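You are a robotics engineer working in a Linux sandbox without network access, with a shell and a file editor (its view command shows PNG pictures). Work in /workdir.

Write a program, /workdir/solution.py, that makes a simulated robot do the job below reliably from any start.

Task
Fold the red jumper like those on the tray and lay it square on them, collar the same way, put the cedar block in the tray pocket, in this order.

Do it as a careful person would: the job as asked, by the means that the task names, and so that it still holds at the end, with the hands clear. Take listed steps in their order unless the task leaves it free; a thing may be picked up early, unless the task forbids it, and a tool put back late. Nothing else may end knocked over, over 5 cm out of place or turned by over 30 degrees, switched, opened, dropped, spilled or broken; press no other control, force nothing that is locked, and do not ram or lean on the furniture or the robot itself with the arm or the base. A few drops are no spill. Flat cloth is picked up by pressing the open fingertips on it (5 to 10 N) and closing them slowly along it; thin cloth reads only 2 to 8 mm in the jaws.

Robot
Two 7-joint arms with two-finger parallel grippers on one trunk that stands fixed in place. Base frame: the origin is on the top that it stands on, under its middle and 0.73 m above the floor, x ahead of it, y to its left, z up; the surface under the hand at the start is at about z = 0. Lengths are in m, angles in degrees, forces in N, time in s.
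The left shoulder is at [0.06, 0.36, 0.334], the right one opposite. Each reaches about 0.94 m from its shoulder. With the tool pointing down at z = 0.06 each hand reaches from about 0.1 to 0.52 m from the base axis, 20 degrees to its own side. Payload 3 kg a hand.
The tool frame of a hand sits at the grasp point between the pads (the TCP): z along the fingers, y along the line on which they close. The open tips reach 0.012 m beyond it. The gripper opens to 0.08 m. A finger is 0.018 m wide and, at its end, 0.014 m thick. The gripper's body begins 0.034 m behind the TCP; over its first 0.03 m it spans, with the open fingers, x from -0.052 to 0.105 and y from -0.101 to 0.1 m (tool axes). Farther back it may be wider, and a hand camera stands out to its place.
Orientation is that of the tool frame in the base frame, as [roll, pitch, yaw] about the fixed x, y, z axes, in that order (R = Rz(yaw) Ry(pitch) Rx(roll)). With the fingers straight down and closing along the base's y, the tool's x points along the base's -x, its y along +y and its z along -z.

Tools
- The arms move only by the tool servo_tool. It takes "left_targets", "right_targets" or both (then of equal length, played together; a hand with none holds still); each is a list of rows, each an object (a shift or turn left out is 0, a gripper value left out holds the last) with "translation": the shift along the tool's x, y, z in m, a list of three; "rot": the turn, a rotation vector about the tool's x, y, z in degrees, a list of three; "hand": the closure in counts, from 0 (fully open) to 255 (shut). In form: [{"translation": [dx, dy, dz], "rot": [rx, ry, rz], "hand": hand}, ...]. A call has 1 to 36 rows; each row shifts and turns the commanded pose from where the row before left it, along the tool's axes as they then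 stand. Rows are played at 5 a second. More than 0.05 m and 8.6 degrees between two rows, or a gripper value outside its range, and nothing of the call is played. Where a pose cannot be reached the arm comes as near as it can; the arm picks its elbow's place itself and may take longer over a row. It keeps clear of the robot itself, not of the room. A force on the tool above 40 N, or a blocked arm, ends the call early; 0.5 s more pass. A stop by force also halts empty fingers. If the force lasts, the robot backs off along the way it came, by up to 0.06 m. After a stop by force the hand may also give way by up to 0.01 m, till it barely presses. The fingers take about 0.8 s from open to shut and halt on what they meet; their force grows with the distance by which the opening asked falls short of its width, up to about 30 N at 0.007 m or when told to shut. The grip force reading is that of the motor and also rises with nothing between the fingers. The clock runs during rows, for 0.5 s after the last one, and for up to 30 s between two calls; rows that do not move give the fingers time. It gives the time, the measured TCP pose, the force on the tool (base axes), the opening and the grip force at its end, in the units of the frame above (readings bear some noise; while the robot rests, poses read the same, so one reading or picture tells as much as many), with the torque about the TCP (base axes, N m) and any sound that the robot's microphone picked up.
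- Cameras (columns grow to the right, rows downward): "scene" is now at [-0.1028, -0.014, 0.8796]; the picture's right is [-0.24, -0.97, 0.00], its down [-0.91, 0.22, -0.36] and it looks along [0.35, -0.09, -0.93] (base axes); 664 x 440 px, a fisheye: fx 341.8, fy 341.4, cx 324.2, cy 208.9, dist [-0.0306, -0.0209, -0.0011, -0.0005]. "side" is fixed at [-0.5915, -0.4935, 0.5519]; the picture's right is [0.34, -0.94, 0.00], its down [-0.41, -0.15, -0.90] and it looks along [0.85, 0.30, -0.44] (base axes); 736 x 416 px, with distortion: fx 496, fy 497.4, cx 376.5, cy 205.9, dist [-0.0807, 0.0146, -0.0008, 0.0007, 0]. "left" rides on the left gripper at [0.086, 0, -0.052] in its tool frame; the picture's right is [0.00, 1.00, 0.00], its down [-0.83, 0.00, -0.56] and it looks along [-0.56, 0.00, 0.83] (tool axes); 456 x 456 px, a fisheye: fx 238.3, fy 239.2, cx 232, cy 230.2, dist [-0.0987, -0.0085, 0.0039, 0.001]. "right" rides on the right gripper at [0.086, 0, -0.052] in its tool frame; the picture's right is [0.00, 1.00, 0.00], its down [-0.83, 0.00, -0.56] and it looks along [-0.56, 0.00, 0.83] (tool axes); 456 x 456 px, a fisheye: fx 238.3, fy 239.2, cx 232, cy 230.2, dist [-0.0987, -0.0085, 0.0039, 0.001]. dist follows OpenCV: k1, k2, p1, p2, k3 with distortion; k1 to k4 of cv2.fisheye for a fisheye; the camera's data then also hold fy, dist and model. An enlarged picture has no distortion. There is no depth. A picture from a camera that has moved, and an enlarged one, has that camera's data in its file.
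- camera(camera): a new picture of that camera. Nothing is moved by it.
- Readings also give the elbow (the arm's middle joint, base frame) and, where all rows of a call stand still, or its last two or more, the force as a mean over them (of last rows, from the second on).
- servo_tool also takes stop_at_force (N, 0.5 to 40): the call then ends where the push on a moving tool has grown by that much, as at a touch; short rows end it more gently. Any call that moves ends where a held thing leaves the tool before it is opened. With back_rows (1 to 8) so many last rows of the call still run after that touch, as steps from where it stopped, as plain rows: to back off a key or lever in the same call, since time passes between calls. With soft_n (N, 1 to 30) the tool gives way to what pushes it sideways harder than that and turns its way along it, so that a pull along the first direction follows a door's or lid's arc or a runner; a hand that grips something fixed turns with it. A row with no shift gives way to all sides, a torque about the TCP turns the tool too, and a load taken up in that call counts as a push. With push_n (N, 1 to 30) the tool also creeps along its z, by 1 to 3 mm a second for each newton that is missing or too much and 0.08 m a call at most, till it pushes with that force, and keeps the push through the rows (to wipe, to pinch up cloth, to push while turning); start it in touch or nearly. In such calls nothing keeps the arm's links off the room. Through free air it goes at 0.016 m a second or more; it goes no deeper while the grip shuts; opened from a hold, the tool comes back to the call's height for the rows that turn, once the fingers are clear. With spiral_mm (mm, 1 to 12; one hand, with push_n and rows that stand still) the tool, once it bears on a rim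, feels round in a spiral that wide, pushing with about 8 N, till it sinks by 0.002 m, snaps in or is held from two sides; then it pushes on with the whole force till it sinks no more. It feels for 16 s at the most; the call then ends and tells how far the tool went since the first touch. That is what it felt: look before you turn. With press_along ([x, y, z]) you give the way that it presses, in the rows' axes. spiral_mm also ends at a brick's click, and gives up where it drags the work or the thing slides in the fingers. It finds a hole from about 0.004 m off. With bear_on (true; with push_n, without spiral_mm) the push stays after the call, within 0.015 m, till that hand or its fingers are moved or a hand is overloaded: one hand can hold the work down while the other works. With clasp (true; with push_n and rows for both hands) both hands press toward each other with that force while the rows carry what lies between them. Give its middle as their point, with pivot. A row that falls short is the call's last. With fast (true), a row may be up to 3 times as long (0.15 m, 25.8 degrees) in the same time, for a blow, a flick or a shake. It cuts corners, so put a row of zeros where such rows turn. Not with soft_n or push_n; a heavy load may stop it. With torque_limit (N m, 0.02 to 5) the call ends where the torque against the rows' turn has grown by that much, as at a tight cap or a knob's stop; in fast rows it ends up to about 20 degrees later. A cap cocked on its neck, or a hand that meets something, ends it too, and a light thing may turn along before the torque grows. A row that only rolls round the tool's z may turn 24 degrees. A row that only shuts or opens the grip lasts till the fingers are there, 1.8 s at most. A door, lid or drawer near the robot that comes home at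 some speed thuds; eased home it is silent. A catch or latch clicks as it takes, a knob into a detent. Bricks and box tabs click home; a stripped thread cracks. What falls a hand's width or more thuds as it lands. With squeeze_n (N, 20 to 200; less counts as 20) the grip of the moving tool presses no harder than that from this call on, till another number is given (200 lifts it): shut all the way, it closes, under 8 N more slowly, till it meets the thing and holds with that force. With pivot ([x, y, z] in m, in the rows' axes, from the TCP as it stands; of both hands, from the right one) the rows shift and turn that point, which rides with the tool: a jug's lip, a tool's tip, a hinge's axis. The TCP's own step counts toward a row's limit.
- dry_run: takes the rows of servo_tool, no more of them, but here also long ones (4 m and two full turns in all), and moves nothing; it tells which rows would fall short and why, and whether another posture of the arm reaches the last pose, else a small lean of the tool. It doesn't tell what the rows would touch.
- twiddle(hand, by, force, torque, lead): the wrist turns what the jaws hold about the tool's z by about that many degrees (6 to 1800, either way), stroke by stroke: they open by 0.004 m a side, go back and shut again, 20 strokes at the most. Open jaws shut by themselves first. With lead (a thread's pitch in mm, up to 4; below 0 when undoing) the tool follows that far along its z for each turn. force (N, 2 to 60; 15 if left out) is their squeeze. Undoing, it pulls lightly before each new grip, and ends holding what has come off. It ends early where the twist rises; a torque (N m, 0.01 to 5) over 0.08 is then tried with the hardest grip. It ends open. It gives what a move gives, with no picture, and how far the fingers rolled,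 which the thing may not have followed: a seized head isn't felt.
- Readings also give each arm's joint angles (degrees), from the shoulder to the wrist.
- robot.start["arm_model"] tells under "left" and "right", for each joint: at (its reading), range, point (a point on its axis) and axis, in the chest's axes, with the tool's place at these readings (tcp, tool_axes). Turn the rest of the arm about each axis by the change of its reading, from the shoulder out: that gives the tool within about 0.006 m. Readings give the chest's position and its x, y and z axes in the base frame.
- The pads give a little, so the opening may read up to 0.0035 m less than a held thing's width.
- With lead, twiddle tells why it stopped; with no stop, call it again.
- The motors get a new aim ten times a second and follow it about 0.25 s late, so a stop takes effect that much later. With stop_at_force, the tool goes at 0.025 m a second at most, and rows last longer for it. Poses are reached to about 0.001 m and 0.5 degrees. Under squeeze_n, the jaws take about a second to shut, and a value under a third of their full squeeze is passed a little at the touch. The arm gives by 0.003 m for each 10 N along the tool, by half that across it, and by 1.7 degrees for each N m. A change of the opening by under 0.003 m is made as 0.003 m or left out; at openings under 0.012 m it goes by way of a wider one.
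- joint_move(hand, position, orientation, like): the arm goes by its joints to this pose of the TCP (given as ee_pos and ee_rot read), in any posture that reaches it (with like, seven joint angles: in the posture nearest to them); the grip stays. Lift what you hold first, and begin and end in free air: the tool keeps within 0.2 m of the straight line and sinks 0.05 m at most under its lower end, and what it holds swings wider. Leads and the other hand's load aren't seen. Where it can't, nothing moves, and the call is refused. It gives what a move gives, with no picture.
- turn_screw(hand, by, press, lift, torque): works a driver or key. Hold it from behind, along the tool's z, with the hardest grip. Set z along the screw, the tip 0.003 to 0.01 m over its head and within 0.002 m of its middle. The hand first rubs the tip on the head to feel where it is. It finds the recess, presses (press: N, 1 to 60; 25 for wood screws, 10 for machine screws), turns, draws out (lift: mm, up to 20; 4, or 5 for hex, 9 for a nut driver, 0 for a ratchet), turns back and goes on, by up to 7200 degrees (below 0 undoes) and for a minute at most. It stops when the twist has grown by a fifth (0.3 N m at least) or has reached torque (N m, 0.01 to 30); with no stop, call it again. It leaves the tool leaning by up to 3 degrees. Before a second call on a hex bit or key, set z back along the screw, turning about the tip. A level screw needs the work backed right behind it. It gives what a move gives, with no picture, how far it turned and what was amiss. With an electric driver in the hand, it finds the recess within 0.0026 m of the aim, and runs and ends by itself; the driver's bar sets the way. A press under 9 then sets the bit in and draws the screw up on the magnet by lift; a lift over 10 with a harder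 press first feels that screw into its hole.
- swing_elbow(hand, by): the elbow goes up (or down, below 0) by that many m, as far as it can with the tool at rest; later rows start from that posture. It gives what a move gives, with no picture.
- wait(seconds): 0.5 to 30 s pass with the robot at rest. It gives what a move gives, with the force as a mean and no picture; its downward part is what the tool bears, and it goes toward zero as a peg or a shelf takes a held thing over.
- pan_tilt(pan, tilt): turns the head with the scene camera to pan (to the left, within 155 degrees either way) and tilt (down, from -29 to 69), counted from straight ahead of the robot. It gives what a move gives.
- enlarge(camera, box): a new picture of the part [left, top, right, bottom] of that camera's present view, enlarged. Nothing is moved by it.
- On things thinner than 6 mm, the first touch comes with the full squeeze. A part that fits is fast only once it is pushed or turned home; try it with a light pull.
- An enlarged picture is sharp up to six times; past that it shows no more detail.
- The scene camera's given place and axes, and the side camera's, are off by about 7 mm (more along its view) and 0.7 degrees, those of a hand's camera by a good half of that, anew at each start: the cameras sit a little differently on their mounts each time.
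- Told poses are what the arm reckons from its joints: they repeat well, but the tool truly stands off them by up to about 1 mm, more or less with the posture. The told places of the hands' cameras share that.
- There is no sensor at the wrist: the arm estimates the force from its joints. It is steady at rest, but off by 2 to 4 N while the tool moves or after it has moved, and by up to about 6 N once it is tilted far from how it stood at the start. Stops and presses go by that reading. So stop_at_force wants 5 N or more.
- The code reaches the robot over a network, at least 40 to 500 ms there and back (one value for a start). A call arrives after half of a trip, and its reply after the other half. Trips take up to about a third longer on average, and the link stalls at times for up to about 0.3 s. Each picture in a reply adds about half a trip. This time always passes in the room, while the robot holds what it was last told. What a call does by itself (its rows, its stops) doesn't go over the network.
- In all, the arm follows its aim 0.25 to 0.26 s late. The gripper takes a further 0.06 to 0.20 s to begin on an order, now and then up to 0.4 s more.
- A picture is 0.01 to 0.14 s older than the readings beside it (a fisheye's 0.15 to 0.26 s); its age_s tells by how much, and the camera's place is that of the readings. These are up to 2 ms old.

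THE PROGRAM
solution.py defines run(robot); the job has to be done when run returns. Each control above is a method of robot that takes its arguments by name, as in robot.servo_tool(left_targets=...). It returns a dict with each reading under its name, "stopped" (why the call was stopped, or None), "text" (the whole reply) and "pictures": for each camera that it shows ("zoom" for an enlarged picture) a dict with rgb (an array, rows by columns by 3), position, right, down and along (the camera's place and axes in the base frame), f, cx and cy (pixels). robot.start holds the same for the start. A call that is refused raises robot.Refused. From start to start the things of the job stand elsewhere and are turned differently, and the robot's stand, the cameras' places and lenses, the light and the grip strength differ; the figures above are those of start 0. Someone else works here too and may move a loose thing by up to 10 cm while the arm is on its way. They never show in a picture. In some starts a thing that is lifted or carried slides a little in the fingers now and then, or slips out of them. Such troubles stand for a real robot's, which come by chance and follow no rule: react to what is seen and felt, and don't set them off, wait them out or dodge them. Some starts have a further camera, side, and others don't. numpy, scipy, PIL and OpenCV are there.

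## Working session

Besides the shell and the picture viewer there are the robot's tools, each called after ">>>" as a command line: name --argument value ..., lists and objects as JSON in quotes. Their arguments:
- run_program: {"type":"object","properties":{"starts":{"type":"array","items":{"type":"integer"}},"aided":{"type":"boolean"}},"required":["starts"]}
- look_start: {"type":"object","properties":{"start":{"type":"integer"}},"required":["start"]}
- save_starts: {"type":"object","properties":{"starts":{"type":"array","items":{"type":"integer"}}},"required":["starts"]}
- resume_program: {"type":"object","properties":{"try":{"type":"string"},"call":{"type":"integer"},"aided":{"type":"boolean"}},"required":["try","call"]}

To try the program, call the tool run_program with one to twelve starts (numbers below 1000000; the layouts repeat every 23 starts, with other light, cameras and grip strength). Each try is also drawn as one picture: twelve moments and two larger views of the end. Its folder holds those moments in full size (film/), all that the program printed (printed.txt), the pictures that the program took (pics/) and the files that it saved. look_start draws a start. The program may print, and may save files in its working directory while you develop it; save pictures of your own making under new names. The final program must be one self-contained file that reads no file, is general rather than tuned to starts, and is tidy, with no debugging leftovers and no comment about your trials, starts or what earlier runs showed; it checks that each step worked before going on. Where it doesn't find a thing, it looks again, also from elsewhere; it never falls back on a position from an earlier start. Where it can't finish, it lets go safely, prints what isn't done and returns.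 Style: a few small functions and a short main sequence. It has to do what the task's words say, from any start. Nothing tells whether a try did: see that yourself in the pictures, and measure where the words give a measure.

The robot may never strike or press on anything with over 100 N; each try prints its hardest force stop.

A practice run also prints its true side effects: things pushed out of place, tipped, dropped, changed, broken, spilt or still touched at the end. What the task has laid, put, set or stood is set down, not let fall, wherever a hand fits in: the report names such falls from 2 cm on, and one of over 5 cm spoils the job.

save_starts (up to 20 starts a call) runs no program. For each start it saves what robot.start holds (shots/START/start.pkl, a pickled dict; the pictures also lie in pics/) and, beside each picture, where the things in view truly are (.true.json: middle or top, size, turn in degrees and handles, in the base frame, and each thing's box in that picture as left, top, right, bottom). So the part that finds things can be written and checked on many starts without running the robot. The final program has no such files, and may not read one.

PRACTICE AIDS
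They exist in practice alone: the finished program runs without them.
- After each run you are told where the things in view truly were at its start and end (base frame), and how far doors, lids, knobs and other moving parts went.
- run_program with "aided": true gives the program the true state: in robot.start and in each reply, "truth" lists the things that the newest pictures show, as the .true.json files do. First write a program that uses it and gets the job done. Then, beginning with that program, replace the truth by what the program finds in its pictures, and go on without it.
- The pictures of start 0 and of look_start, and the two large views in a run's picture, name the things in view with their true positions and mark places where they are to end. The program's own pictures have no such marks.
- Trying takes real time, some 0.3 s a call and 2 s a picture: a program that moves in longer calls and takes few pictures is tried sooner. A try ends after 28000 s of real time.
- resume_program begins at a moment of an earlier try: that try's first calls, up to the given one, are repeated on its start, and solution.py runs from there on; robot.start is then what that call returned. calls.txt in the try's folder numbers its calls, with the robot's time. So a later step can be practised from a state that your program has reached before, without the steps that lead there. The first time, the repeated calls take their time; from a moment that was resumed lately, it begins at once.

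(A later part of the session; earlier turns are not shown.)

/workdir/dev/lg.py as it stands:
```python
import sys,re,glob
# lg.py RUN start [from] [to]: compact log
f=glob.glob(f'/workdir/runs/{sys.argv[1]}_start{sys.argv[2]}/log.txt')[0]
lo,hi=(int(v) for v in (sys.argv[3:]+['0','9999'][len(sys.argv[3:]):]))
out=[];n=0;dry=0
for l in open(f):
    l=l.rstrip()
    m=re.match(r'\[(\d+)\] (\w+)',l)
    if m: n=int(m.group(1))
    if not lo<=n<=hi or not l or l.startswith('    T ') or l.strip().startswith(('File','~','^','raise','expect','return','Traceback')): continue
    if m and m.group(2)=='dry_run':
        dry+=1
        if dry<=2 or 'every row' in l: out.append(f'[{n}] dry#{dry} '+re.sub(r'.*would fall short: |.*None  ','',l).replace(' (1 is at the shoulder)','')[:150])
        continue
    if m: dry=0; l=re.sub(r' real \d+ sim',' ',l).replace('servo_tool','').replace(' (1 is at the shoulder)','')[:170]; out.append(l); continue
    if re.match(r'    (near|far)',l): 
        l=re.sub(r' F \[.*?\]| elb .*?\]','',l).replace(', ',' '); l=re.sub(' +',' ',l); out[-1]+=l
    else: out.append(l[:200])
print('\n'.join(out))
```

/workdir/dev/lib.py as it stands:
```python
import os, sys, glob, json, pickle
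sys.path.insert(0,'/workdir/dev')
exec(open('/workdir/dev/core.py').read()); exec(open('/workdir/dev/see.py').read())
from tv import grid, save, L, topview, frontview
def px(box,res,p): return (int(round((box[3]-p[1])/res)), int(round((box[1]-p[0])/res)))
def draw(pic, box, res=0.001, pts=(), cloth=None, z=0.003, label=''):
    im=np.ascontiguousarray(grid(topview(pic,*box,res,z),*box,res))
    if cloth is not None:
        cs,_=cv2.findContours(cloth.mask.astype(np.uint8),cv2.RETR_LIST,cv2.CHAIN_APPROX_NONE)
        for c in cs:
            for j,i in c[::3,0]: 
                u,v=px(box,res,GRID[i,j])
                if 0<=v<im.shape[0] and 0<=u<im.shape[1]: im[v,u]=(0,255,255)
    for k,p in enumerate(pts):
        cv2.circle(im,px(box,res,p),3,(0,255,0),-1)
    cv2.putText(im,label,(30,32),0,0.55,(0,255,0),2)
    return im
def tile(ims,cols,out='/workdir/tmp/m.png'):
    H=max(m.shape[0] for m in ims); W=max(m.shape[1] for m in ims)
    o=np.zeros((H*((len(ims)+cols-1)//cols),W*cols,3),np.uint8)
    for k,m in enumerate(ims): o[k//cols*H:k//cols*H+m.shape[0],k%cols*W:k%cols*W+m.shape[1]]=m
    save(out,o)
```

>>> run_program --starts '[146,140,153,157,150,158,142,164,167,178,174,168]' --aided true

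```text
start 146: the program ran to its end; ended at 443 s after 207 calls; force stops 0; side effects: none; picture: runs/033_start146/film.png
truly, at the start (base frame, m): red jumper middle [0.258, 0.582, 0.023], its own corners (two of the hem, then the upper outer ends) [[0.291, 0.521, 0.003], [0.166, 0.667, 0.003], [0.252, 0.654, 0.035], [0.287, 0.564, 0.001]], the middle of its top edge [0.194, 0.581, 0.004], 19% lying open; cedar block middle [0.339, 0.055, 0.011], turned 35.0 degrees; tray pocket top [0.112, -0.125, 0.006], turned 88.0 degrees
truly, at the end (base frame, m): red jumper middle [0.276, -0.141, 0.068], its own corners (two of the hem, then the upper outer ends) [[0.242, -0.05, 0.066], [0.192, -0.216, 0.047], [0.212, -0.047, 0.058], [0.216, -0.213, 0.065]], the middle of its top edge [0.195, -0.124, 0.055], 24% lying open; cedar block middle [0.122, -0.129, 0.017], turned 88.0 degrees; tray pocket top [0.113, -0.125, 0.006], turned 87.0 degrees; folded grey jumper middle [0.292, -0.128, 0.044], turned 89.0 degrees; folded cream jumper middle [0.284, -0.136, 0.019], turned 86.0 degrees; knitwear tray middle [0.234, -0.131, 0.015], turned 87.0 degrees
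Not done: the jumper doesn't lie neatly on the pile (the jumper's edges are off those of the pile)

start 140: the program ran to its end; ended at 364 s after 155 calls; force stops 0; side effects: none; picture: runs/033_start140/film.png
truly, at the start (base frame, m): red jumper middle [0.268, 0.689, 0.023], its own corners (two of the hem, then the upper outer ends) [[0.296, 0.624, 0.003], [0.183, 0.78, 0.003], [0.268, 0.76, 0.035], [0.296, 0.668, 0.001]], the middle of its top edge [0.204, 0.692, 0.004], 18% lying open; cedar block middle [0.408, 0.178, 0.011], turned -119.0 degrees; tray pocket top [0.141, -0.059, 0.006], turned 96.0 degrees; folded grey jumper middle [0.319, -0.034, 0.044], turned 98.0 degrees; folded cream jumper middle [0.317, -0.048, 0.019], turned 95.0 degrees
truly, at the end (base frame, m): red jumper middle [0.308, -0.038, 0.069], its own corners (two of the hem, then the upper outer ends) [[0.241, 0.038, 0.063], [0.216, -0.113, 0.046], [0.246, 0.031, 0.058], [0.264, -0.113, 0.06]], the middle of its top edge [0.229, -0.038, 0.065], 25% lying open; cedar block middle [0.14, -0.063, 0.017], turned -84.0 degrees; tray pocket top [0.141, -0.059, 0.006], turned 96.0 degrees; folded grey jumper middle [0.319, -0.034, 0.044], turned 98.0 degrees; knitwear tray middle [0.262, -0.046, 0.015], turned 96.0 degrees; folded cream jumper middle [0.317, -0.048, 0.019], turned 95.0 degrees

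start 153: the program ran to its end; ended at 313 s after 154 calls; force stops 1, the hardest at 40 N; side effects: none; picture: runs/033_start153/film.png
truly, at the start (base frame, m): red jumper middle [0.232, 0.616, 0.023], its own corners (two of the hem, then the upper outer ends) [[0.242, 0.547, 0.003], [0.173, 0.726, 0.003], [0.25, 0.686, 0.035], [0.253, 0.589, 0.001]], the middle of its top edge [0.171, 0.636, 0.004], 19% lying open; cedar block middle [0.373, 0.129, 0.011], turned -94.0 degrees; tray pocket top [0.139, -0.088, 0.006], turned 100.0 degrees; folded grey jumper middle [0.315, -0.053, 0.044], turned 101.0 degrees; folded cream jumper middle [0.313, -0.072, 0.019], turned 98.0 degrees; knitwear tray middle [0.258, -0.068, 0.015], turned 100.0 degrees
truly, at the end (base frame, m): red jumper middle [0.295, -0.06, 0.069], its own corners (two of the hem, then the upper outer ends) [[0.21, -0.024, 0.058], [0.226, -0.14, 0.05], [0.22, -0.018, 0.058], [0.254, -0.12, 0.064]], the middle of its top edge [0.257, -0.061, 0.08], 23% lying open; cedar block middle [0.14, -0.087, 0.017], turned 99.0 degrees; tray pocket top [0.139, -0.088, 0.006], turned 100.0 degrees; folded grey jumper middle [0.315, -0.053, 0.044], turned 101.0 degrees; knitwear tray middle [0.258, -0.068, 0.015], turned 100.0 degrees; folded cream jumper middle [0.313, -0.072, 0.019], turned 98.0 degrees
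Not done: the jumper doesn't lie neatly on the pile (the jumper's edges are off those of the pile)

start 157: the program ran to its end; ended at 339 s after 153 calls; force stops 2, the hardest at 40 N; side effects: none; picture: runs/033_start157/film.png
truly, at the start (base frame, m): red jumper middle [0.216, 0.577, 0.023], its own corners (two of the hem, then the upper outer ends) [[0.257, 0.52, 0.003], [0.114, 0.649, 0.003], [0.201, 0.647, 0.035], [0.248, 0.563, 0.001]], the middle of its top edge [0.153, 0.567, 0.004], 19% lying open; cedar block middle [0.376, 0.154, 0.011], turned 99.0 degrees; tray pocket top [0.111, -0.036, 0.006], turned 87.0 degrees; folded grey jumper middle [0.29, -0.041, 0.044], turned 88.0 degrees; folded cream jumper middle [0.282, -0.048, 0.019], turned 85.0 degrees; knitwear tray middle [0.232, -0.043, 0.015], turned 87.0 degrees
truly, at the end (base frame, m): red jumper middle [0.289, -0.054, 0.07], its own corners (two of the hem, then the upper outer ends) [[0.222, 0.028, 0.067], [0.193, -0.109, 0.059], [0.232, 0.02, 0.058], [0.249, -0.082, 0.069]], the middle of its top edge [0.213, -0.054, 0.065], 23% lying open; cedar block middle [0.106, -0.071, 0.017], turned -94.0 degrees; tray pocket top [0.111, -0.036, 0.006], turned 87.0 degrees; folded grey jumper middle [0.29, -0.041, 0.044], turned 88.0 degrees; folded cream jumper middle [0.282, -0.048, 0.019], turned 85.0 degrees; knitwear tray middle [0.232, -0.043, 0.015], turned 87.0 degrees
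Hanging the jumper up again: stopped in row 24 (left hand): the force on the tool passed its limit at 40 N (the readings are from after the stop); the commanded pose is now the measured one

start 150: the program ran to its end; ended at 381 s after 174 calls; force stops 0; side effects: none; picture: runs/033_start150/film.png
truly, at the start (base frame, m): red jumper middle [0.232, 0.577, 0.023], its own corners (two of the hem, then the upper outer ends) [[0.287, 0.534, 0.003], [0.114, 0.618, 0.003], [0.198, 0.64, 0.035], [0.266, 0.572, 0.001]], the middle of its top edge [0.174, 0.551, 0.004], 19% lying open; cedar block middle [0.37, 0.164, 0.011], turned 79.0 degrees; tray pocket top [0.134, -0.065, 0.006], turned 85.0 degrees; folded grey jumper middle [0.313, -0.076, 0.044], turned 86.0 degrees; folded cream jumper middle [0.304, -0.083, 0.019], turned 83.0 degrees; knitwear tray middle [0.255, -0.076, 0.015], turned 85.0 degrees
truly, at the end (base frame, m): red jumper middle [0.295, -0.087, 0.07], its own corners (two of the hem, then the upper outer ends) [[0.226, -0.01, 0.055], [0.22, -0.155, 0.058], [0.235, -0.015, 0.058], [0.243, -0.14, 0.068]], the middle of its top edge [0.214, -0.074, 0.057], 24% lying open; cedar block middle [0.127, -0.069, 0.017], turned -96.0 degrees; tray pocket top [0.134, -0.065, 0.006], turned 85.0 degrees; folded grey jumper middle [0.313, -0.076, 0.044], turned 86.0 degrees; knitwear tray middle [0.255, -0.076, 0.015], turned 85.0 degrees; folded cream jumper middle [0.304, -0.083, 0.019], turned 83.0 degrees
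Hanging the jumper up again: it didn't lie flat
Not done: the jumper doesn't lie neatly on the pile (the jumper's edges are off those of the pile)

start 158: the program ran to its end; ended at 341 s after 175 calls; force stops 1, the hardest at 40 N; side effects: none; picture: runs/033_start158/film.png
truly, at the start (base frame, m): red jumper middle [0.176, -0.58, 0.023], its own corners (two of the hem, then the upper outer ends) [[0.139, -0.521, 0.003], [0.274, -0.658, 0.003], [0.187, -0.651, 0.035], [0.146, -0.563, 0.001]], the middle of its top edge [0.24, -0.575, 0.004], 19% lying open; cedar block middle [0.015, -0.164, 0.011], turned -42.0 degrees; tray pocket top [0.367, 0.058, 0.006], turned -105.0 degrees; knitwear tray middle [0.249, 0.088, 0.015], turned -105.0 degrees; folded grey jumper middle [0.192, 0.098, 0.044], turned -104.0 degrees; folded cream jumper middle [0.198, 0.104, 0.019], turned -106.0 degrees
truly, at the end (base frame, m): red jumper middle [0.177, 0.111, 0.071], its own corners (two of the hem, then the upper outer ends) [[0.223, 0.026, 0.069], [0.27, 0.141, 0.062], [0.211, 0.021, 0.058], [0.224, 0.138, 0.068]], the middle of its top edge [0.269, 0.096, 0.059], 24% lying open; cedar block middle [0.361, 0.062, 0.017], turned 74.0 degrees; tray pocket top [0.367, 0.058, 0.006], turned -105.0 degrees; folded grey jumper middle [0.192, 0.098, 0.044], turned -104.0 degrees; knitwear tray middle [0.249, 0.088, 0.015], turned -105.0 degrees; folded cream jumper middle [0.198, 0.104, 0.019], turned -106.0 degrees

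start 142: the program ran to its end; ended at 375 s after 189 calls; force stops 1, the hardest at 40 N; side effects: none; picture: runs/033_start142/film.png
truly, at the start (base frame, m): red jumper middle [0.197, -0.608, 0.023], its own corners (two of the hem, then the upper outer ends) [[0.158, -0.55, 0.003], [0.296, -0.683, 0.003], [0.21, -0.679, 0.035], [0.167, -0.592, 0.001]], the middle of its top edge [0.26, -0.601, 0.004], 19% lying open; cedar block middle [0.0, -0.117, 0.011], turned -96.0 degrees; tray pocket top [0.391, 0.059, 0.006], turned -89.0 degrees; knitwear tray middle [0.27, 0.057, 0.015], turned -89.0 degrees; folded grey jumper middle [0.212, 0.05, 0.044], turned -87.0 degrees; folded cream jumper middle [0.217, 0.058, 0.019], turned -90.0 degrees
truly, at the end (base frame, m): red jumper middle [0.351, -0.37, 0.029], its own corners (two of the hem, then the upper outer ends) [[0.285, -0.314, 0.045], [0.377, -0.322, 0.001], [0.302, -0.426, 0.045], [0.37, -0.326, 0.03]], the middle of its top edge [0.268, -0.313, 0.004], 16% lying open; cedar block middle [0.386, 0.059, 0.017], turned 91.0 degrees; tray pocket top [0.391, 0.059, 0.006], turned -89.0 degrees; folded grey jumper middle [0.212, 0.05, 0.044], turned -87.0 degrees; knitwear tray middle [0.27, 0.057, 0.015], turned -89.0 degrees; folded cream jumper middle [0.217, 0.058, 0.019], turned -90.0 degrees
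Not done: the jumper doesn't lie neatly on the pile (stopped in row 2 (left hand): the arm was blocked (arm near the other arm); the commanded pose is now the measured one)

start 164: the program ran to its end; ended at 775 s after 281 calls; force stops 3, the hardest at 40 N; side effects: none; picture: runs/033_start164/film.png
truly, at the start (base frame, m): red jumper middle [0.287, 0.67, 0.023], its own corners (two of the hem, then the upper outer ends) [[0.311, 0.604, 0.003], [0.208, 0.766, 0.003], [0.291, 0.741, 0.035], [0.313, 0.647, 0.001]], the middle of its top edge [0.224, 0.677, 0.004], 19% lying open; cedar block middle [0.371, 0.134, 0.011], turned 21.0 degrees; tray pocket top [0.12, -0.032, 0.006], turned 83.0 degrees; folded grey jumper middle [0.299, -0.048, 0.044], turned 84.0 degrees; folded cream jumper middle [0.291, -0.055, 0.019], turned 82.0 degrees
truly, at the end (base frame, m): red jumper middle [0.305, 0.268, 0.015], its own corners (two of the hem, then the upper outer ends) [[0.296, -0.083, 0.066], [0.269, 0.646, 0.003], [0.337, 0.422, 0.001], [0.347, 0.104, 0.005]], the middle of its top edge [0.392, 0.265, 0.006], 58% lying open; cedar block middle [0.377, -0.301, 0.011], turned -33.0 degrees; tray pocket top [0.12, -0.032, 0.006], turned 83.0 degrees; folded grey jumper middle [0.299, -0.048, 0.044], turned 84.0 degrees; folded cream jumper middle [0.291, -0.055, 0.019], turned 82.0 degrees; knitwear tray middle [0.241, -0.047, 0.015], turned 83.0 degrees
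Not done: the jumper doesn't lie neatly on the pile (a hand fell short)
Hanging the jumper up again: its collar lay on top
Hanging the jumper up again: no cuff was found

start 167: the program ran to its end; ended at 335 s after 147 calls; force stops 0; side effects: none; picture: runs/033_start167/film.png
truly, at the start (base frame, m): red jumper middle [0.278, 0.681, 0.023], its own corners (two of the hem, then the upper outer ends) [[0.302, 0.615, 0.003], [0.199, 0.777, 0.003], [0.282, 0.752, 0.035], [0.304, 0.658, 0.001]], the middle of its top edge [0.215, 0.688, 0.004], 19% lying open; cedar block middle [0.404, 0.185, 0.011], turned 87.0 degrees; tray pocket top [0.151, -0.033, 0.006], turned 86.0 degrees; folded grey jumper middle [0.33, -0.039, 0.044], turned 88.0 degrees; folded cream jumper middle [0.321, -0.046, 0.019], turned 85.0 degrees; knitwear tray middle [0.272, -0.041, 0.015], turned 86.0 degrees
truly, at the end (base frame, m): red jumper middle [0.311, -0.051, 0.069], its own corners (two of the hem, then the upper outer ends) [[0.258, 0.032, 0.073], [0.228, -0.116, 0.059], [0.242, 0.014, 0.057], [0.267, -0.089, 0.064]], the middle of its top edge [0.222, -0.038, 0.058], 23% lying open; cedar block middle [0.383, -0.286, 0.011], turned 154.0 degrees; tray pocket top [0.151, -0.033, 0.006], turned 86.0 degrees; folded grey jumper middle [0.33, -0.039, 0.044], turned 88.0 degrees; folded cream jumper middle [0.321, -0.047, 0.019], turned 85.0 degrees; knitwear tray middle [0.272, -0.041, 0.015], turned 86.0 degrees
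Not done: the jumper doesn't lie neatly on the pile (the jumper's edges are off those of the pile)
Not done: a hand fell short

start 178: the program ran to its end; ended at 526 s after 212 calls; force stops 1, the hardest at 40 N; side effects: none; picture: runs/033_start178/film.png
truly, at the start (base frame, m): red jumper middle [0.273, 0.594, 0.023], its own corners (two of the hem, then the upper outer ends) [[0.309, 0.534, 0.003], [0.177, 0.674, 0.003], [0.264, 0.665, 0.035], [0.303, 0.577, 0.001]], the middle of its top edge [0.209, 0.59, 0.004], 19% lying open; cedar block middle [0.378, 0.134, 0.011], turned -15.0 degrees; tray pocket top [0.157, -0.036, 0.006], turned 88.0 degrees; folded grey jumper middle [0.337, -0.038, 0.044], turned 89.0 degrees; folded cream jumper middle [0.329, -0.045, 0.019], turned 86.0 degrees; knitwear tray middle [0.279, -0.041, 0.015], turned 88.0 degrees
truly, at the end (base frame, m): red jumper middle [0.303, 0.283, 0.015], its own corners (two of the hem, then the upper outer ends) [[0.335, -0.073, 0.063], [0.259, 0.668, 0.005], [0.331, 0.433, 0.001], [0.319, 0.118, 0.002]], the middle of its top edge [0.372, 0.275, 0.002], 60% lying open; cedar block middle [0.378, -0.274, 0.011], turned -34.0 degrees; tray pocket top [0.157, -0.036, 0.006], turned 88.0 degrees; folded grey jumper middle [0.337, -0.038, 0.044], turned 89.0 degrees; folded cream jumper middle [0.329, -0.046, 0.019], turned 86.0 degrees; knitwear tray middle [0.279, -0.041, 0.015], turned 88.0 degrees
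Hanging the jumper up again: it didn't lie flat
Not done: the jumper doesn't lie neatly on the pile (stopped in row 1 (left hand): the arm was blocked (arm near the other arm); the commanded pose is now the measured one)

start 174: the program ran to its end; ended at 321 s after 171 calls; force stops 0; side effects: none; picture: runs/033_start174/film.png
truly, at the start (base frame, m): red jumper middle [0.056, -0.617, 0.023], its own corners (two of the hem, then the upper outer ends) [[0.022, -0.556, 0.003], [0.148, -0.701, 0.003], [0.062, -0.689, 0.035], [0.026, -0.599, 0.001]], the middle of its top edge [0.119, -0.615, 0.004], 19% lying open; cedar block middle [0.006, -0.107, 0.011], turned -84.0 degrees; tray pocket top [0.384, -0.019, 0.006], turned -83.0 degrees; knitwear tray middle [0.263, -0.033, 0.015], turned -83.0 degrees; folded grey jumper middle [0.206, -0.046, 0.044], turned -82.0 degrees; folded cream jumper middle [0.209, -0.03, 0.019], turned -84.0 degrees
truly, at the end (base frame, m): red jumper middle [0.44, -0.349, 0.014], its own corners (two of the hem, then the upper outer ends) [[0.517, -0.046, 0.007], [0.337, -0.364, 0.037], [0.457, -0.49, 0.043], [0.381, -0.267, 0.008]], the middle of its top edge [0.483, -0.379, 0.029], 37% lying open; cedar block middle [0.384, 0.216, 0.011], turned -144.0 degrees; tray pocket top [0.384, -0.019, 0.006], turned -83.0 degrees; knitwear tray middle [0.263, -0.033, 0.015], turned -83.0 degrees; folded grey jumper middle [0.206, -0.046, 0.044], turned -82.0 degrees; folded cream jumper middle [0.209, -0.03, 0.019], turned -84.0 degrees
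Hanging the jumper up again: a hand fell short
Hanging the jumper up again: a hand fell short
Hanging the jumper up again: a hand fell short
Hanging the jumper up again: a hand fell short
Not done: the jumper doesn't lie neatly on the pile (the jumper wouldn't lie flat)
Not done: a hand fell short

start 168: the program ran to its end; ended at 263 s after 141 calls; force stops 0; side effects: none; picture: runs/033_start168/film.png
truly, at the start (base frame, m): red jumper middle [0.14, -0.67, 0.023], its own corners (two of the hem, then the upper outer ends) [[0.121, -0.602, 0.003], [0.212, -0.772, 0.003], [0.131, -0.741, 0.035], [0.116, -0.645, 0.001]], the middle of its top edge [0.203, -0.682, 0.004], 19% lying open; cedar block middle [-0.001, -0.14, 0.011], turned -92.0 degrees; tray pocket top [0.368, -0.014, 0.006], turned -92.0 degrees; knitwear tray middle [0.247, -0.008, 0.015], turned -92.0 degrees; folded grey jumper middle [0.189, -0.011, 0.044], turned -91.0 degrees; folded cream jumper middle [0.197, -0.004, 0.019], turned -94.0 degrees
truly, at the end (base frame, m): red jumper middle [0.14, -0.67, 0.023], its own corners (two of the hem, then the upper outer ends) [[0.121, -0.602, 0.003], [0.212, -0.772, 0.003], [0.131, -0.741, 0.035], [0.116, -0.645, 0.001]], the middle of its top edge [0.203, -0.682, 0.004], 19% lying open; cedar block middle [-0.001, -0.14, 0.011], turned -92.0 degrees; tray pocket top [0.368, -0.014, 0.006], turned -92.0 degrees; folded grey jumper middle [0.189, -0.011, 0.044], turned -91.0 degrees; knitwear tray middle [0.247, -0.008, 0.015], turned -92.0 degrees; folded cream jumper middle [0.197, -0.004, 0.019], turned -94.0 degrees
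Not done: the fingers landed on the block
```

```bash
cd /workdir; for s in 146 140 153 157 150 158 142 164 167 178 174 168; do echo "== $s L$((s%23))"; grep -E "^(Tlay|shoulders|hem|package|FINAL|MISSED|tips|SHORT|STUCK|where|REDO)|Trouble:" runs/033_start$s/log.txt | tr -s ' ' | cut -c1-230; done
```

```text
== 146 L8
where [0.25 0.591] [0.182 0.22 ]
Tlay [0.229 0.194] turn -0.971 lengths [0.202 0.202] hem 0.258 neck [0.004 0.144] 0.002 cuff 1
shoulders [0.021 0.019]
hem [0.184 0.188] turn 1.884 lengths [0.188 0.182] hem 0.246 neck [0. 0.195] caps [ 0.161 0.148 -0.158 0.14 ]
package 0.182 [-0.109 0.101] 0.21 ends [-0.105 0.097] [-0.109 0.102] v [0.001 0.183] height 0.047
tips [ 0.067 0.142 -0.056 0.144] aside 0.006 half 0.065
FINAL size [0.208 0.168] pile [0.179 0.182] off [-0.017 0.012 0.02 0.007] fill 0.917 neck 0.058 shoulders 0.026 truth [ 0.064 -0.066 0.111 0.091 -0.095 0.099 -0.107 -0.056] 0.097 0.069
FINAL size [0.208 0.169] pile [0.179 0.182] off [-0.017 0.012 0.02 0.007] fill 0.921 neck 0.051 shoulders 0.023 truth [ 0.065 -0.066 0.111 0.091 -0.095 0.1 -0.107 -0.056] 0.09 0.068
<run_path>.Trouble: the jumper's edges are off those of the pile
<run_path>.Trouble: the cedar block isn't in view
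<run_path>.Trouble: the cedar block isn't in view
<run_path>.Trouble: the cedar block isn't in view
<run_path>.Trouble: the cedar block isn't in view
<run_path>.Trouble: the cedar block isn't in view
<run_path>.Trouble: the cedar block isn't in view
<run_path>.Trouble: the cedar block isn't in view
<run_path>.Trouble: the cedar block isn't in view
<run_path>.Trouble: the cedar block isn't in view
<run_path>.Trouble: the cedar block isn't in view
<run_path>.Trouble: the cedar block isn't in view
<run_path>.Trouble: the cedar block isn't in view
<run_path>.Trouble: the fingers landed on the block
<run_path>.Trouble: the cedar block isn't in view
<run_path>.Trouble: the cedar block isn't in view
<run_path>.Trouble: the cedar block isn't in view
== 140 L2
where [0.268 0.696] [0.178 0.222]
Tlay [0.265 0.28 ] turn -1.049 lengths [0.206 0.206] hem 0.253 neck [0.002 0.143] 0.002 cuff 1
shoulders [0.016 0.019]
hem [0.235 0.275] turn -0.908 lengths [0.178 0.178] hem 0.25 neck [0.007 0.178] caps [ 0.168 0.13 -0.152 0.129]
package 0.172 [-0.106 0.106] 0.212 ends [-0.105 0.107] [-0.105 0.105] v [0. 0.174] height 0.055
tips [ 0.065 0.135 -0.053 0.134] aside 0.006 half 0.063
FINAL size [0.203 0.177] pile [0.177 0.18 ] off [-0.012 0.013 0.015 0.011] fill 0.945 neck 0.136 shoulders 0.034 truth [-0.102 -0.061 0.084 -0.076 0.113 0.081 -0.091 0.099] 0.099 0.069
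FINAL size [0.203 0.177] pile [0.177 0.18 ] off [-0.012 0.014 0.014 0.011] fill 0.946 neck 0.129 shoulders 0.035 truth [-0.102 -0.061 0.083 -0.076 0.113 0.081 -0.092 0.099] 0.094 0.069
== 153 L15
where [0.228 0.626] [0.178 0.23 ]
Tlay [0.268 0.273] turn -1.84 lengths [0.206 0.2 ] hem 0.25 neck [-0.004 0.146] 0.002 cuff 1
shoulders [0.029 0.018]
hem [0.236 0.269] turn -1.517 lengths [0.178 0.18 ] hem 0.264 neck [0. 0.183] caps [ 0.161 0.136 -0.159 0.137]
package 0.175 [-0.098 0.099] 0.198 ends [-0.096 0.1 ] [-0.098 0.097] v [0.001 0.177] height 0.053
tips [ 0.067 0.138 -0.054 0.135] aside 0.006 half 0.064
FINAL size [0.184 0.173] pile [0.175 0.178] off [-0.007 0.002 0.025 0.02 ] fill 0.965 neck 0.077 shoulders 0.047 truth [-0.082 -0.063 0.09 -0.047 0.086 0.111 -0.091 0.101] 0.11 0.071
FINAL size [0.185 0.171] pile [0.175 0.178] off [-0.008 0.002 0.026 0.02 ] fill 0.966 neck 0.107 shoulders 0.035 truth [-0.082 -0.063 0.09 -0.047 0.08 0.117 -0.093 0.103] 0.101 0.069
<run_path>.Trouble: the jumper's edges are off those of the pile
== 157 L19
where [0.218 0.592] [0.186 0.216]
SHORT 0.159
<run_path>.Trouble: stopped in row 24 (left hand): the force on the tool passed its limit at 40 N (the readings are from after the stop); the commanded pose is now the measured one
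Tlay [0.273 0.275] turn -2.712 lengths [0.206 0.201] hem 0.255 neck [-0.005 0.144] 0.002 cuff 1
shoulders [0.025 0.025]
hem [0.242 0.266] turn 0.0 lengths [0.188 0.176] hem 0.264 neck [-0.003 0.18 ] caps [ 0.153 0.133 -0.162 0.128]
package 0.18 [-0.09 0.108] 0.198 ends [-0.096 0.11 ] [-0.086 0.104] v [-0. 0.18] height 0.052
tips [ 0.067 0.142 -0.055 0.141] aside 0.006 half 0.065
FINAL size [0.193 0.173] pile [0.175 0.179] off [-0.018 0. 0.006 0. ] fill 0.909 neck 0.074 shoulders 0.044 truth [ 0.059 -0.08 0.087 0.081 -0.08 0.095 -0.115 -0.063] 0.1 0.07
FINAL size [0.194 0.172] pile [0.175 0.179] off [-0.018 0. 0.007 -0. ] fill 0.922 neck 0.077 shoulders 0.026 truth [ 0.058 -0.081 0.087 0.081 -0.08 0.096 -0.112 -0.069] 0.093 0.07
== 150 L12
where [0.224 0.588] [0.204 0.198]
Tlay [0.242 0.219] turn -5.711 lengths [0.163 0.183] hem 0.208 neck [0.031 0.167] 0.002 cuff 1
<run_path>.Trouble: it didn't lie flat
Tlay [0.276 0.232] turn -1.933 lengths [0.2 0.193] hem 0.258 neck [0.004 0.149] 0.002 cuff 1
shoulders [0.018 0.017]
hem [0.249 0.227] turn -0.958 lengths [0.176 0.182] hem 0.24 neck [0.008 0.182] caps [ 0.168 0.133 -0.152 0.132]
package 0.177 [-0.105 0.103] 0.208 ends [-0.104 0.1 ] [-0.103 0.104] v [-0. 0.176] height 0.055
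tips [ 0.067 0.138 -0.053 0.139] aside 0.007 half 0.064
FINAL size [0.198 0.163] pile [0.179 0.183] off [-0.017 0.001 0.028 0.007] fill 0.954 neck 0.141 shoulders 0.038 truth [ 0.087 -0.054 0.093 0.09 -0.098 0.078 -0.099 -0.056] 0.111 0.072
FINAL size [0.198 0.17 ] pile [0.179 0.183] off [-0.019 0. 0.028 0.015] fill 0.97 neck 0.074 shoulders 0.044 truth [ 0.087 -0.055 0.092 0.093 -0.1 0.079 -0.099 -0.056] 0.097 0.07
<run_path>.Trouble: the jumper's edges are off those of the pile
== 158 L20
where [0.162 0.594] [0.186 0.218]
Tlay [0.472 0.38 ] turn 1.875 lengths [0.21 0.208] hem 0.257 neck [0.003 0.143] 0.002 cuff 1
shoulders [0.035 0.042]
hem [0.504 0.394] turn 1.818 lengths [0.184 0.176] hem 0.27 neck [-0.01 0.182] caps [ 0.146 0.132 -0.167 0.127]
package 0.174 [-0.097 0.099] 0.196 ends [-0.095 0.097] [-0.093 0.099] v [-0.001 0.178] height 0.051
STUCK 2 4
tips [ 0.067 0.132 -0.055 0.13 ] aside 0.006 half 0.065
FINAL size [0.192 0.172] pile [0.181 0.189] off [-0.011 -0. -0.01 -0.027] fill 0.938 neck 0.049 shoulders 0.034 truth [ 0.085 -0.091 0.09 0.064 -0.079 0.067 -0.088 -0.092] 0.113 0.073
FINAL size [0.192 0.179] pile [0.181 0.189] off [-0.011 -0. -0.009 -0.019] fill 0.97 neck 0.066 shoulders 0.031 truth [ 0.085 -0.091 0.09 0.067 -0.086 0.071 -0.088 -0.092] 0.092 0.071
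== 142 L4
where [0.183 0.626] [0.186 0.216]
Tlay [0.487 0.387] turn 3.621 lengths [0.214 0.21 ] hem 0.255 neck [-0.01 0.137] 0.002 cuff 1
shoulders [0.037 0.031]
hem [0.516 0.391] turn 3.188 lengths [0.177 0.169] hem 0.262 neck [-0.015 0.171] caps [ 0.146 0.126 -0.174 0.114]
package 0.17 [-0.102 0.097] 0.199 ends [-0.105 0.092] [-0.097 0.101] v [0.001 0.175] height 0.053
tips [ 0.067 0.126 -0.054 0.127] aside 0.007 half 0.065
SHORT 0.248
<run_path>.Trouble: stopped in row 2 (left hand): the arm was blocked (arm near the other arm); the commanded pose is now the measured one
STUCK 0 9
STUCK 0 10
SHORT 0.244
STUCK 6 13
STUCK 0 8
SHORT 0.151
<run_path>.Trouble: the fingers missed the block
== 164 L3
where [0.284 0.685] [0.176 0.23 ]
Tlay [0.25 0.271] turn -1.906 lengths [0.206 0.204] hem 0.249 neck [-0.001 0.145] 0.002 cuff 1
shoulders [0.016 0.024]
hem [0.213 0.267] turn -0.953 lengths [0.184 0.178] hem 0.26 neck [0.002 0.188] caps [ 0.161 0.14 -0.158 0.138]
STUCK 14 19
STUCK 0 5
SHORT 0.085
<run_path>.Trouble: a hand fell short
REDO
where [0.284 0.311] [0.256 0.538]
Tlay [0.216 0.294] turn -1.94 lengths [0.192 0.19 ] hem 0.25 neck [0.005 0.135] 0.006 cuff 1
shoulders [0.104 0.034]
<run_path>.Trouble: its collar lay on top
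<run_path>.Trouble: no cuff was found
Tlay [0.249 0.265] turn -1.002 lengths [0.202 0.2 ] hem 0.252 neck [0.003 0.143] 0.006 cuff 1
shoulders [0.075 0.034]
== 167 L6
where [0.273 0.697] [0.174 0.228]
Tlay [0.27 0.279] turn -2.097 lengths [0.208 0.206] hem 0.258 neck [0.002 0.146] 0.002 cuff 1
shoulders [0.022 0.021]
hem [0.227 0.279] turn -1.051 lengths [0.186 0.186] hem 0.252 neck [-0.001 0.195] caps [ 0.161 0.148 -0.159 0.142]
package 0.182 [-0.092 0.101] 0.192 ends [-0.099 0.103] [-0.088 0.097] v [-0.002 0.182] height 0.052
tips [ 0.067 0.144 -0.054 0.143] aside 0.007 half 0.065
FINAL size [0.189 0.171] pile [0.179 0.182] off [-0.013 -0.004 0.025 0.014] fill 0.957 neck 0.078 shoulders 0.03 truth [ 0.081 -0.047 0.08 0.106 -0.089 0.096 -0.097 -0.065] 0.105 0.07
FINAL size [0.191 0.177] pile [0.179 0.182] off [-0.014 -0.003 0.025 0.021] fill 0.971 neck 0.051 shoulders 0.023 truth [ 0.082 -0.048 0.087 0.101 -0.091 0.096 -0.098 -0.065] 0.098 0.069
<run_path>.Trouble: the jumper's edges are off those of the pile
REDO
where [ 0.3 -0.119] [0.214 0.256]
STUCK 9 14
STUCK 0 5
SHORT 0.118
<run_path>.Trouble: a hand fell short
<run_path>.Trouble: a hand fell short
== 178 L17
where [0.27 0.605] [0.184 0.22 ]
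Tlay [0.253 0.264] turn -0.886 lengths [0.162 0.18 ] hem 0.194 neck [0.006 0.163] 0.002 cuff 1
<run_path>.Trouble: it didn't lie flat
Tlay [0.278 0.27 ] turn -1.869 lengths [0.198 0.19 ] hem 0.26 neck [0. 0.149] 0.002 cuff 1
shoulders [0.023 0.015]
hem [0.251 0.264] turn -0.879 lengths [0.18 0.181] hem 0.238 neck [0.002 0.18 ] caps [ 0.163 0.133 -0.155 0.126]
package 0.176 [-0.097 0.105] 0.202 ends [-0.094 0.1 ] [-0.094 0.103] v [-0.001 0.175] height 0.053
tips [ 0.066 0.138 -0.055 0.138] aside 0.006 half 0.064
SHORT 0.252
<run_path>.Trouble: stopped in row 1 (left hand): the arm was blocked (arm near the other arm); the commanded pose is now the measured one
REDO
where [0.304 0.243] [0.16 0.196]
Tlay [0.232 0.279] turn -2.812 lengths [0.218 0.216] hem 0.255 neck [0.003 0.141] 0.002 cuff 1
shoulders [0.024 0.017]
== 174 L13
<run_path>.Trouble: the fingers landed on the block
<run_path>.Trouble: the fingers landed on the block
<run_path>.Trouble: the fingers landed on the block
where [0.036 0.633] [0.184 0.22 ]
SHORT 0.014
STUCK 0 3
STUCK 0 4
SHORT 0.06
<run_path>.Trouble: a hand fell short
STUCK 0 5
STUCK 0 6
SHORT 0.138
<run_path>.Trouble: a hand fell short
STUCK 0 4
STUCK 0 5
SHORT 0.122
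<run_path>.Trouble: a hand fell short
STUCK 0 4
STUCK 0 5
SHORT 0.113
<run_path>.Trouble: a hand fell short
<run_path>.Trouble: the jumper wouldn't lie flat
STUCK 0 9
STUCK 0 9
SHORT 0.088
REDO
STUCK 0 4
STUCK 0 5
SHORT 0.093
<run_path>.Trouble: a hand fell short
STUCK 0 10
STUCK 0 10
SHORT 0.073
<run_path>.Trouble: a hand fell short
== 168 L7
<run_path>.Trouble: the fingers landed on the block
<run_path>.Trouble: the fingers landed on the block
<run_path>.Trouble: the fingers landed on the block
<run_path>.Trouble: the fingers landed on the block
<run_path>.Trouble: the fingers landed on the block
<run_path>.Trouble: the fingers landed on the block
<run_path>.Trouble: the fingers landed on the block
```

```bash
cd /workdir; python3 dev/raw.py 033 finalzoom 330 4
```

```text
14
```

View /workdir/tmp/m.png

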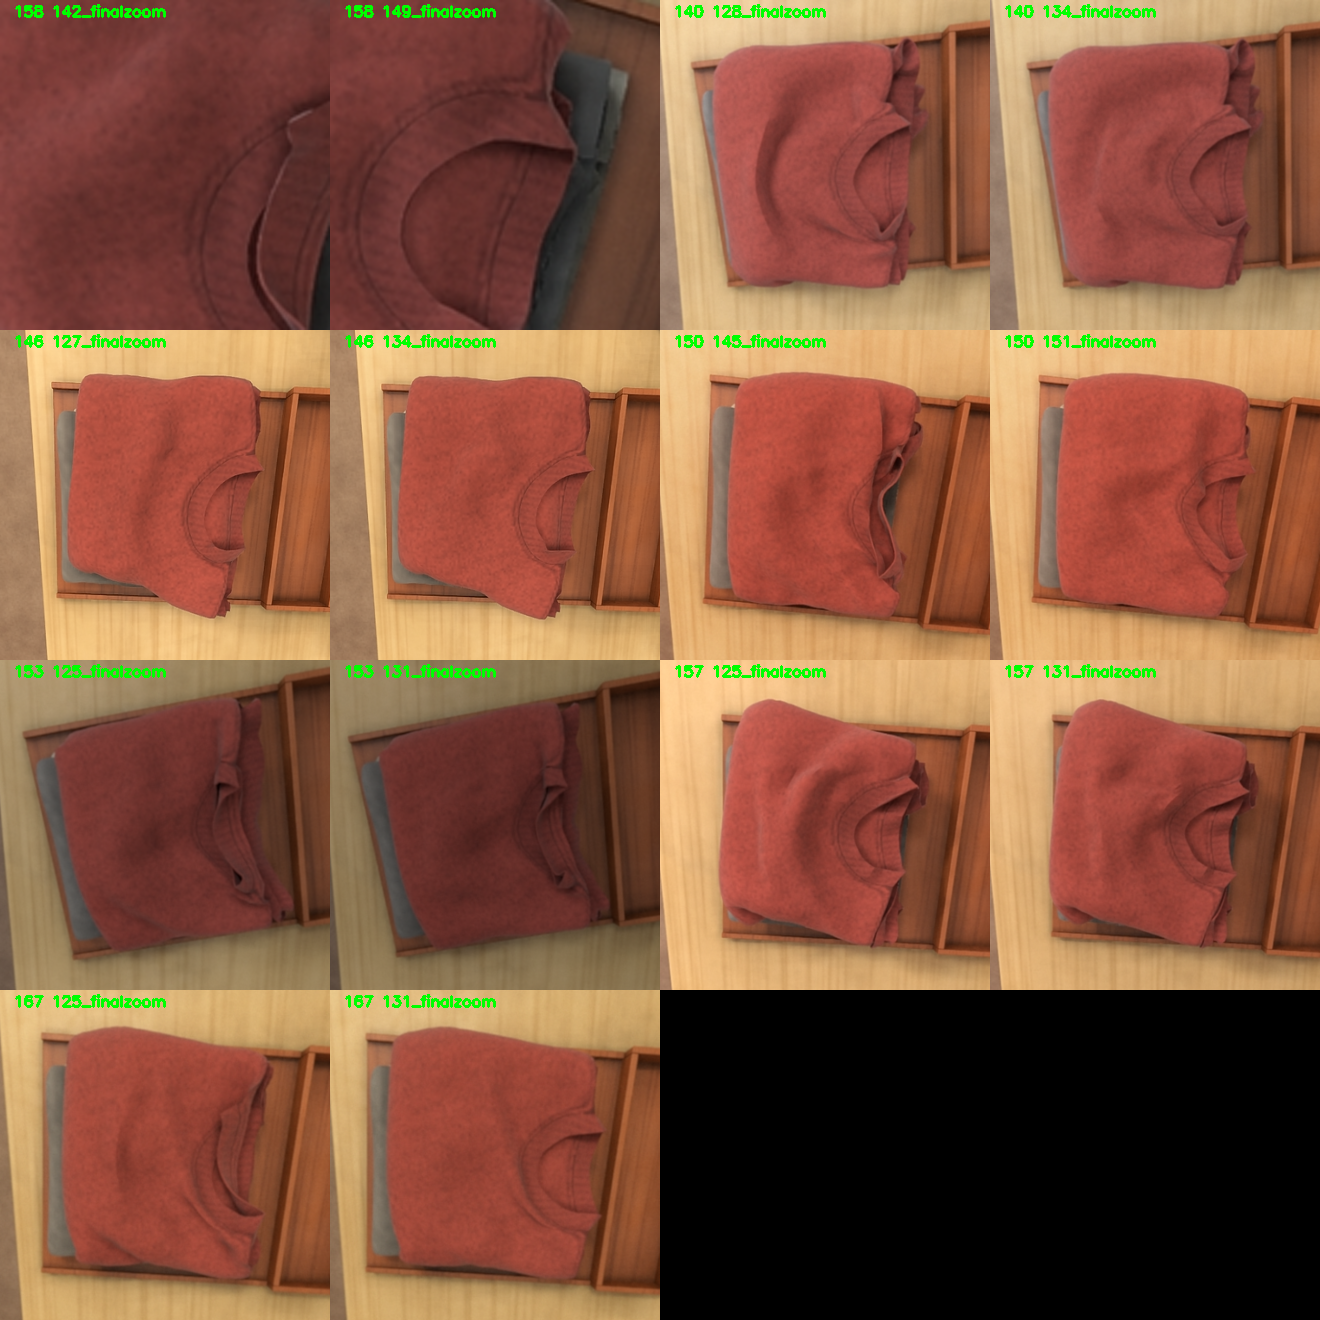

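```bash
cd /workdir; python3 dev/lg.py 033 168 1 45 | cut -c1-260
```

```text
[1]   1.7 far [0.4 0.073 0.254] [-0. 0. 0.] w 0.0801 q [-17 17 72 123 -20 53 66]
[2] joint_move  5.7 far [ 0.4 -0.28 0.24] [70. 0. 0.] w 0.0801 q [50 -34 -39 160 -27 51 -36]
[3]   6.8 near [0.4 0.524 0.304] [0. 0. 0.] w 0.0801 q [-25 -28 -1 152 0 57 -25]
[4] joint_move  8.6 near [0.363 0.6 0.341] [ 0. -20. 0.] w 0.0801 q [-56 -20 21 135 -5 80 -36]
[6] pan_tilt  10.6
[7] joint_move  12.3 near [0.36 0.64 0.24] [0. 0. 0.] w 0.0801 q [-44 -16 0 151 0 45 -43]
[8] joint_move  14.5 far [0.269 0.064 0.342] [ 90. -0. -20.] w 0.0801 q [62 -2 5 117 -8 84 -21]
table 0.629 rim 0.127 pile [0.196 0.008] [1.    0.016] [0.179 0.188]
[10] joint_move  16.7 far [0.27 0.113 0.341] [ 90. -0. -20.] w 0.0801 q [82 6 -14 107 -6 85 -21]
block 0 [[ 0.007  0.002  0.138 90.   ]]
[12]   22.6 far [ 0.281 -0.66 0.301] [0. 0. 0.] w 0.0801 q [17 -64 -60 148 -52 82 -11] ELBOWBACK
[13] joint_move  24.8 far [ 0.28 -0.66 0.3 ] [0. 0. 0.] w 0.0801 q [-27 -32 -26 152 -16 58 -41]
[14] joint_move  27.1 near [0.27 0.138 0.2 ] [-33. 0. 0.] w 0.0801 q [7 -42 48 169 40 50 -15] ELBOWBACK
[15] dry#1 ['every row is in reach']
chosen near [  0.002   0.138   0.018 -90.     10.     10.   ]
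[16]   30.1 near [0.001 0.138 0.078] [-90. 11. 15.] w 0.0801 q [40 -30 88 171 46 41 -11] ELBOWBACK
block 0 [[ 0.003  0.002  0.138 92.49 ]]
block true [-0.001  0.14   0.011] 92.0
[18]   31.6 near [0.002 0.138 0.044] [-90. 11. 12.] w 0.0801 q [19 -24 110 171 52 28 -14] ELBOWBACK
[19]   33.7 stopped in row 7 (right hand): the force on the tool changed by as much as was asked; the commanded pose now l near [0.003 0.138 0.023] [-90. 11. 12.] w 0.0801 q [6 -26 126 169 62 23 -21] ELBOWBACK
[20]   34.8 near [0.003 0.138 0.038] [-90. 11. 12.] w 0.0801 q [15 -23 115 171 54 25 -16] ELBOWBACK
[21]   35.9 near [0.007 0.138 0.043] [-90. 11. 13.] w 0.0801 q [18 -24 111 171 51 28 -14] ELBOWBACK
[22]   38.0 stopped in row 7 (right hand): the force on the tool changed by as much as was asked; the commanded pose now l near [0.007 0.138 0.023] [-90. 11. 13.] w 0.0801 q [4 -25 127 169 62 22 -22] ELBOWBACK
[23]   39.2 near [0.007 0.139 0.038] [-90. 10. 13.] w 0.0801 q [14 -23 115 171 52 26 -15] ELBOWBACK
[24]   40.3 near [-0.003 0.138 0.043] [-90. 11. 12.] w 0.0801 q [19 -22 111 171 51 26 -12] ELBOWBACK
[25]   42.4 stopped in row 7 (right hand): the force on the tool changed by as much as was asked; the commanded pose now l near [-0.003 0.138 0.023] [-90. 11. 12.] w 0.0801 q [5 -24 128 169 62 21 -19] ELBOWBACK
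[26]   43.5 near [-0.003 0.138 0.037] [-90. 10. 12.] w 0.0801 q [14 -22 116 171 53 24 -13] ELBOWBACK
TROUBLE eback (most recent call last):
    lean = take_block(b, table, hand, block, (0, 15, -15, 30, -30, 40, -40, 90), range(0, 45, 5))
<run_path>.Trouble: the fingers landed on the block
[27]   44.4 far [ 0.28 -0.66 0.3 ] [0. 0. 0.] w 0.0801 q [-26 -32 -26 152 -16 58 -41]
[28]   45.3 near [-0.003 0.138 0.038] [-90. 10. 12.] w 0.0801 q [14 -22 116 171 53 24 -13] ELBOWBACK
[29]   48.5 near [0.27 0.138 0.202] [-33. 0. 0.] w 0.0801 q [9 -40 45 169 38 49 -13] ELBOWBACK
[30] joint_move  51.0 near [0.36 0.64 0.24] [0. 0. 0.] w 0.0801 q [-42 -16 -1 151 -1 45 -43]
[31]   56.4 far [0.27 0.113 0.342] [ 90. -0. -20.] w 0.0801 q [25 8 46 107 -12 86 -15]
[32] joint_move  59.1 far [0.27 0.113 0.342] [ 90. -0. -20.] w 0.0801 q [82 6 -14 107 -6 86 -20]
block 0 [[ 0.007  0.002  0.141 90.   ]]
[34]   64.8 far [ 0.283 -0.66 0.296] [0. 0. 0.] w 0.0801 q [17 -64 -61 148 -52 81 -11] ELBOWBACK
[35] joint_move  67.0 far [ 0.28 -0.66 0.3 ] [0. 0. 0.] w 0.0801 q [-26 -32 -27 152 -16 58 -40]
[36] joint_move  69.3 near [0.269 0.141 0.2 ] [-33. 0. 0.] w 0.0801 q [7 -42 48 169 40 50 -15] ELBOWBACK
[37] dry#1 ['every row is in reach']
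chosen near [  0.002   0.141   0.018 -90.     10.     10.   ]
[38]   72.2 near [0.002 0.142 0.079] [-90. 11. 15.] w 0.0801 q [41 -30 87 172 46 42 -11] ELBOWBACK
block 0 [[ 0.003  0.002  0.139 93.18 ]]
block true [-0.001  0.14   0.011] 92.0
[40]   73.9 near [0.002 0.139 0.043] [-90. 11. 13.] w 0.0801 q [19 -24 110 170 52 29 -14] ELBOWBACK
[41]   75.9 stopped in row 6 (right hand): the force on the tool changed by as much as was asked; the commanded pose now l near [0.002 0.139 0.023] [-90. 11. 13.] w 0.0801 q [6 -26 126 169 63 22 -22] ELBOWBACK
[42]   77.1 near [0.002 0.139 0.038] [-90. 11. 12.] w 0.0801 q [15 -24 115 170 54 26 -15] ELBOWBACK
[43]   78.2 near [0.007 0.139 0.043] [-90. 11. 13.] w 0.0801 q [18 -23 111 171 51 28 -14] ELBOWBACK
[44]   80.1 stopped in row 6 (right hand): the force on the tool changed by as much as was asked; the commanded pose now l near [0.007 0.139 0.023] [-90. 11. 13.] w 0.0801 q [5 -25 127 169 62 22 -21] ELBOWBACK
[45]   81.3 near [0.007 0.139 0.038] [-90. 11. 13.] w 0.0801 q [14 -23 115 171 53 26 -15] ELBOWBACK
```

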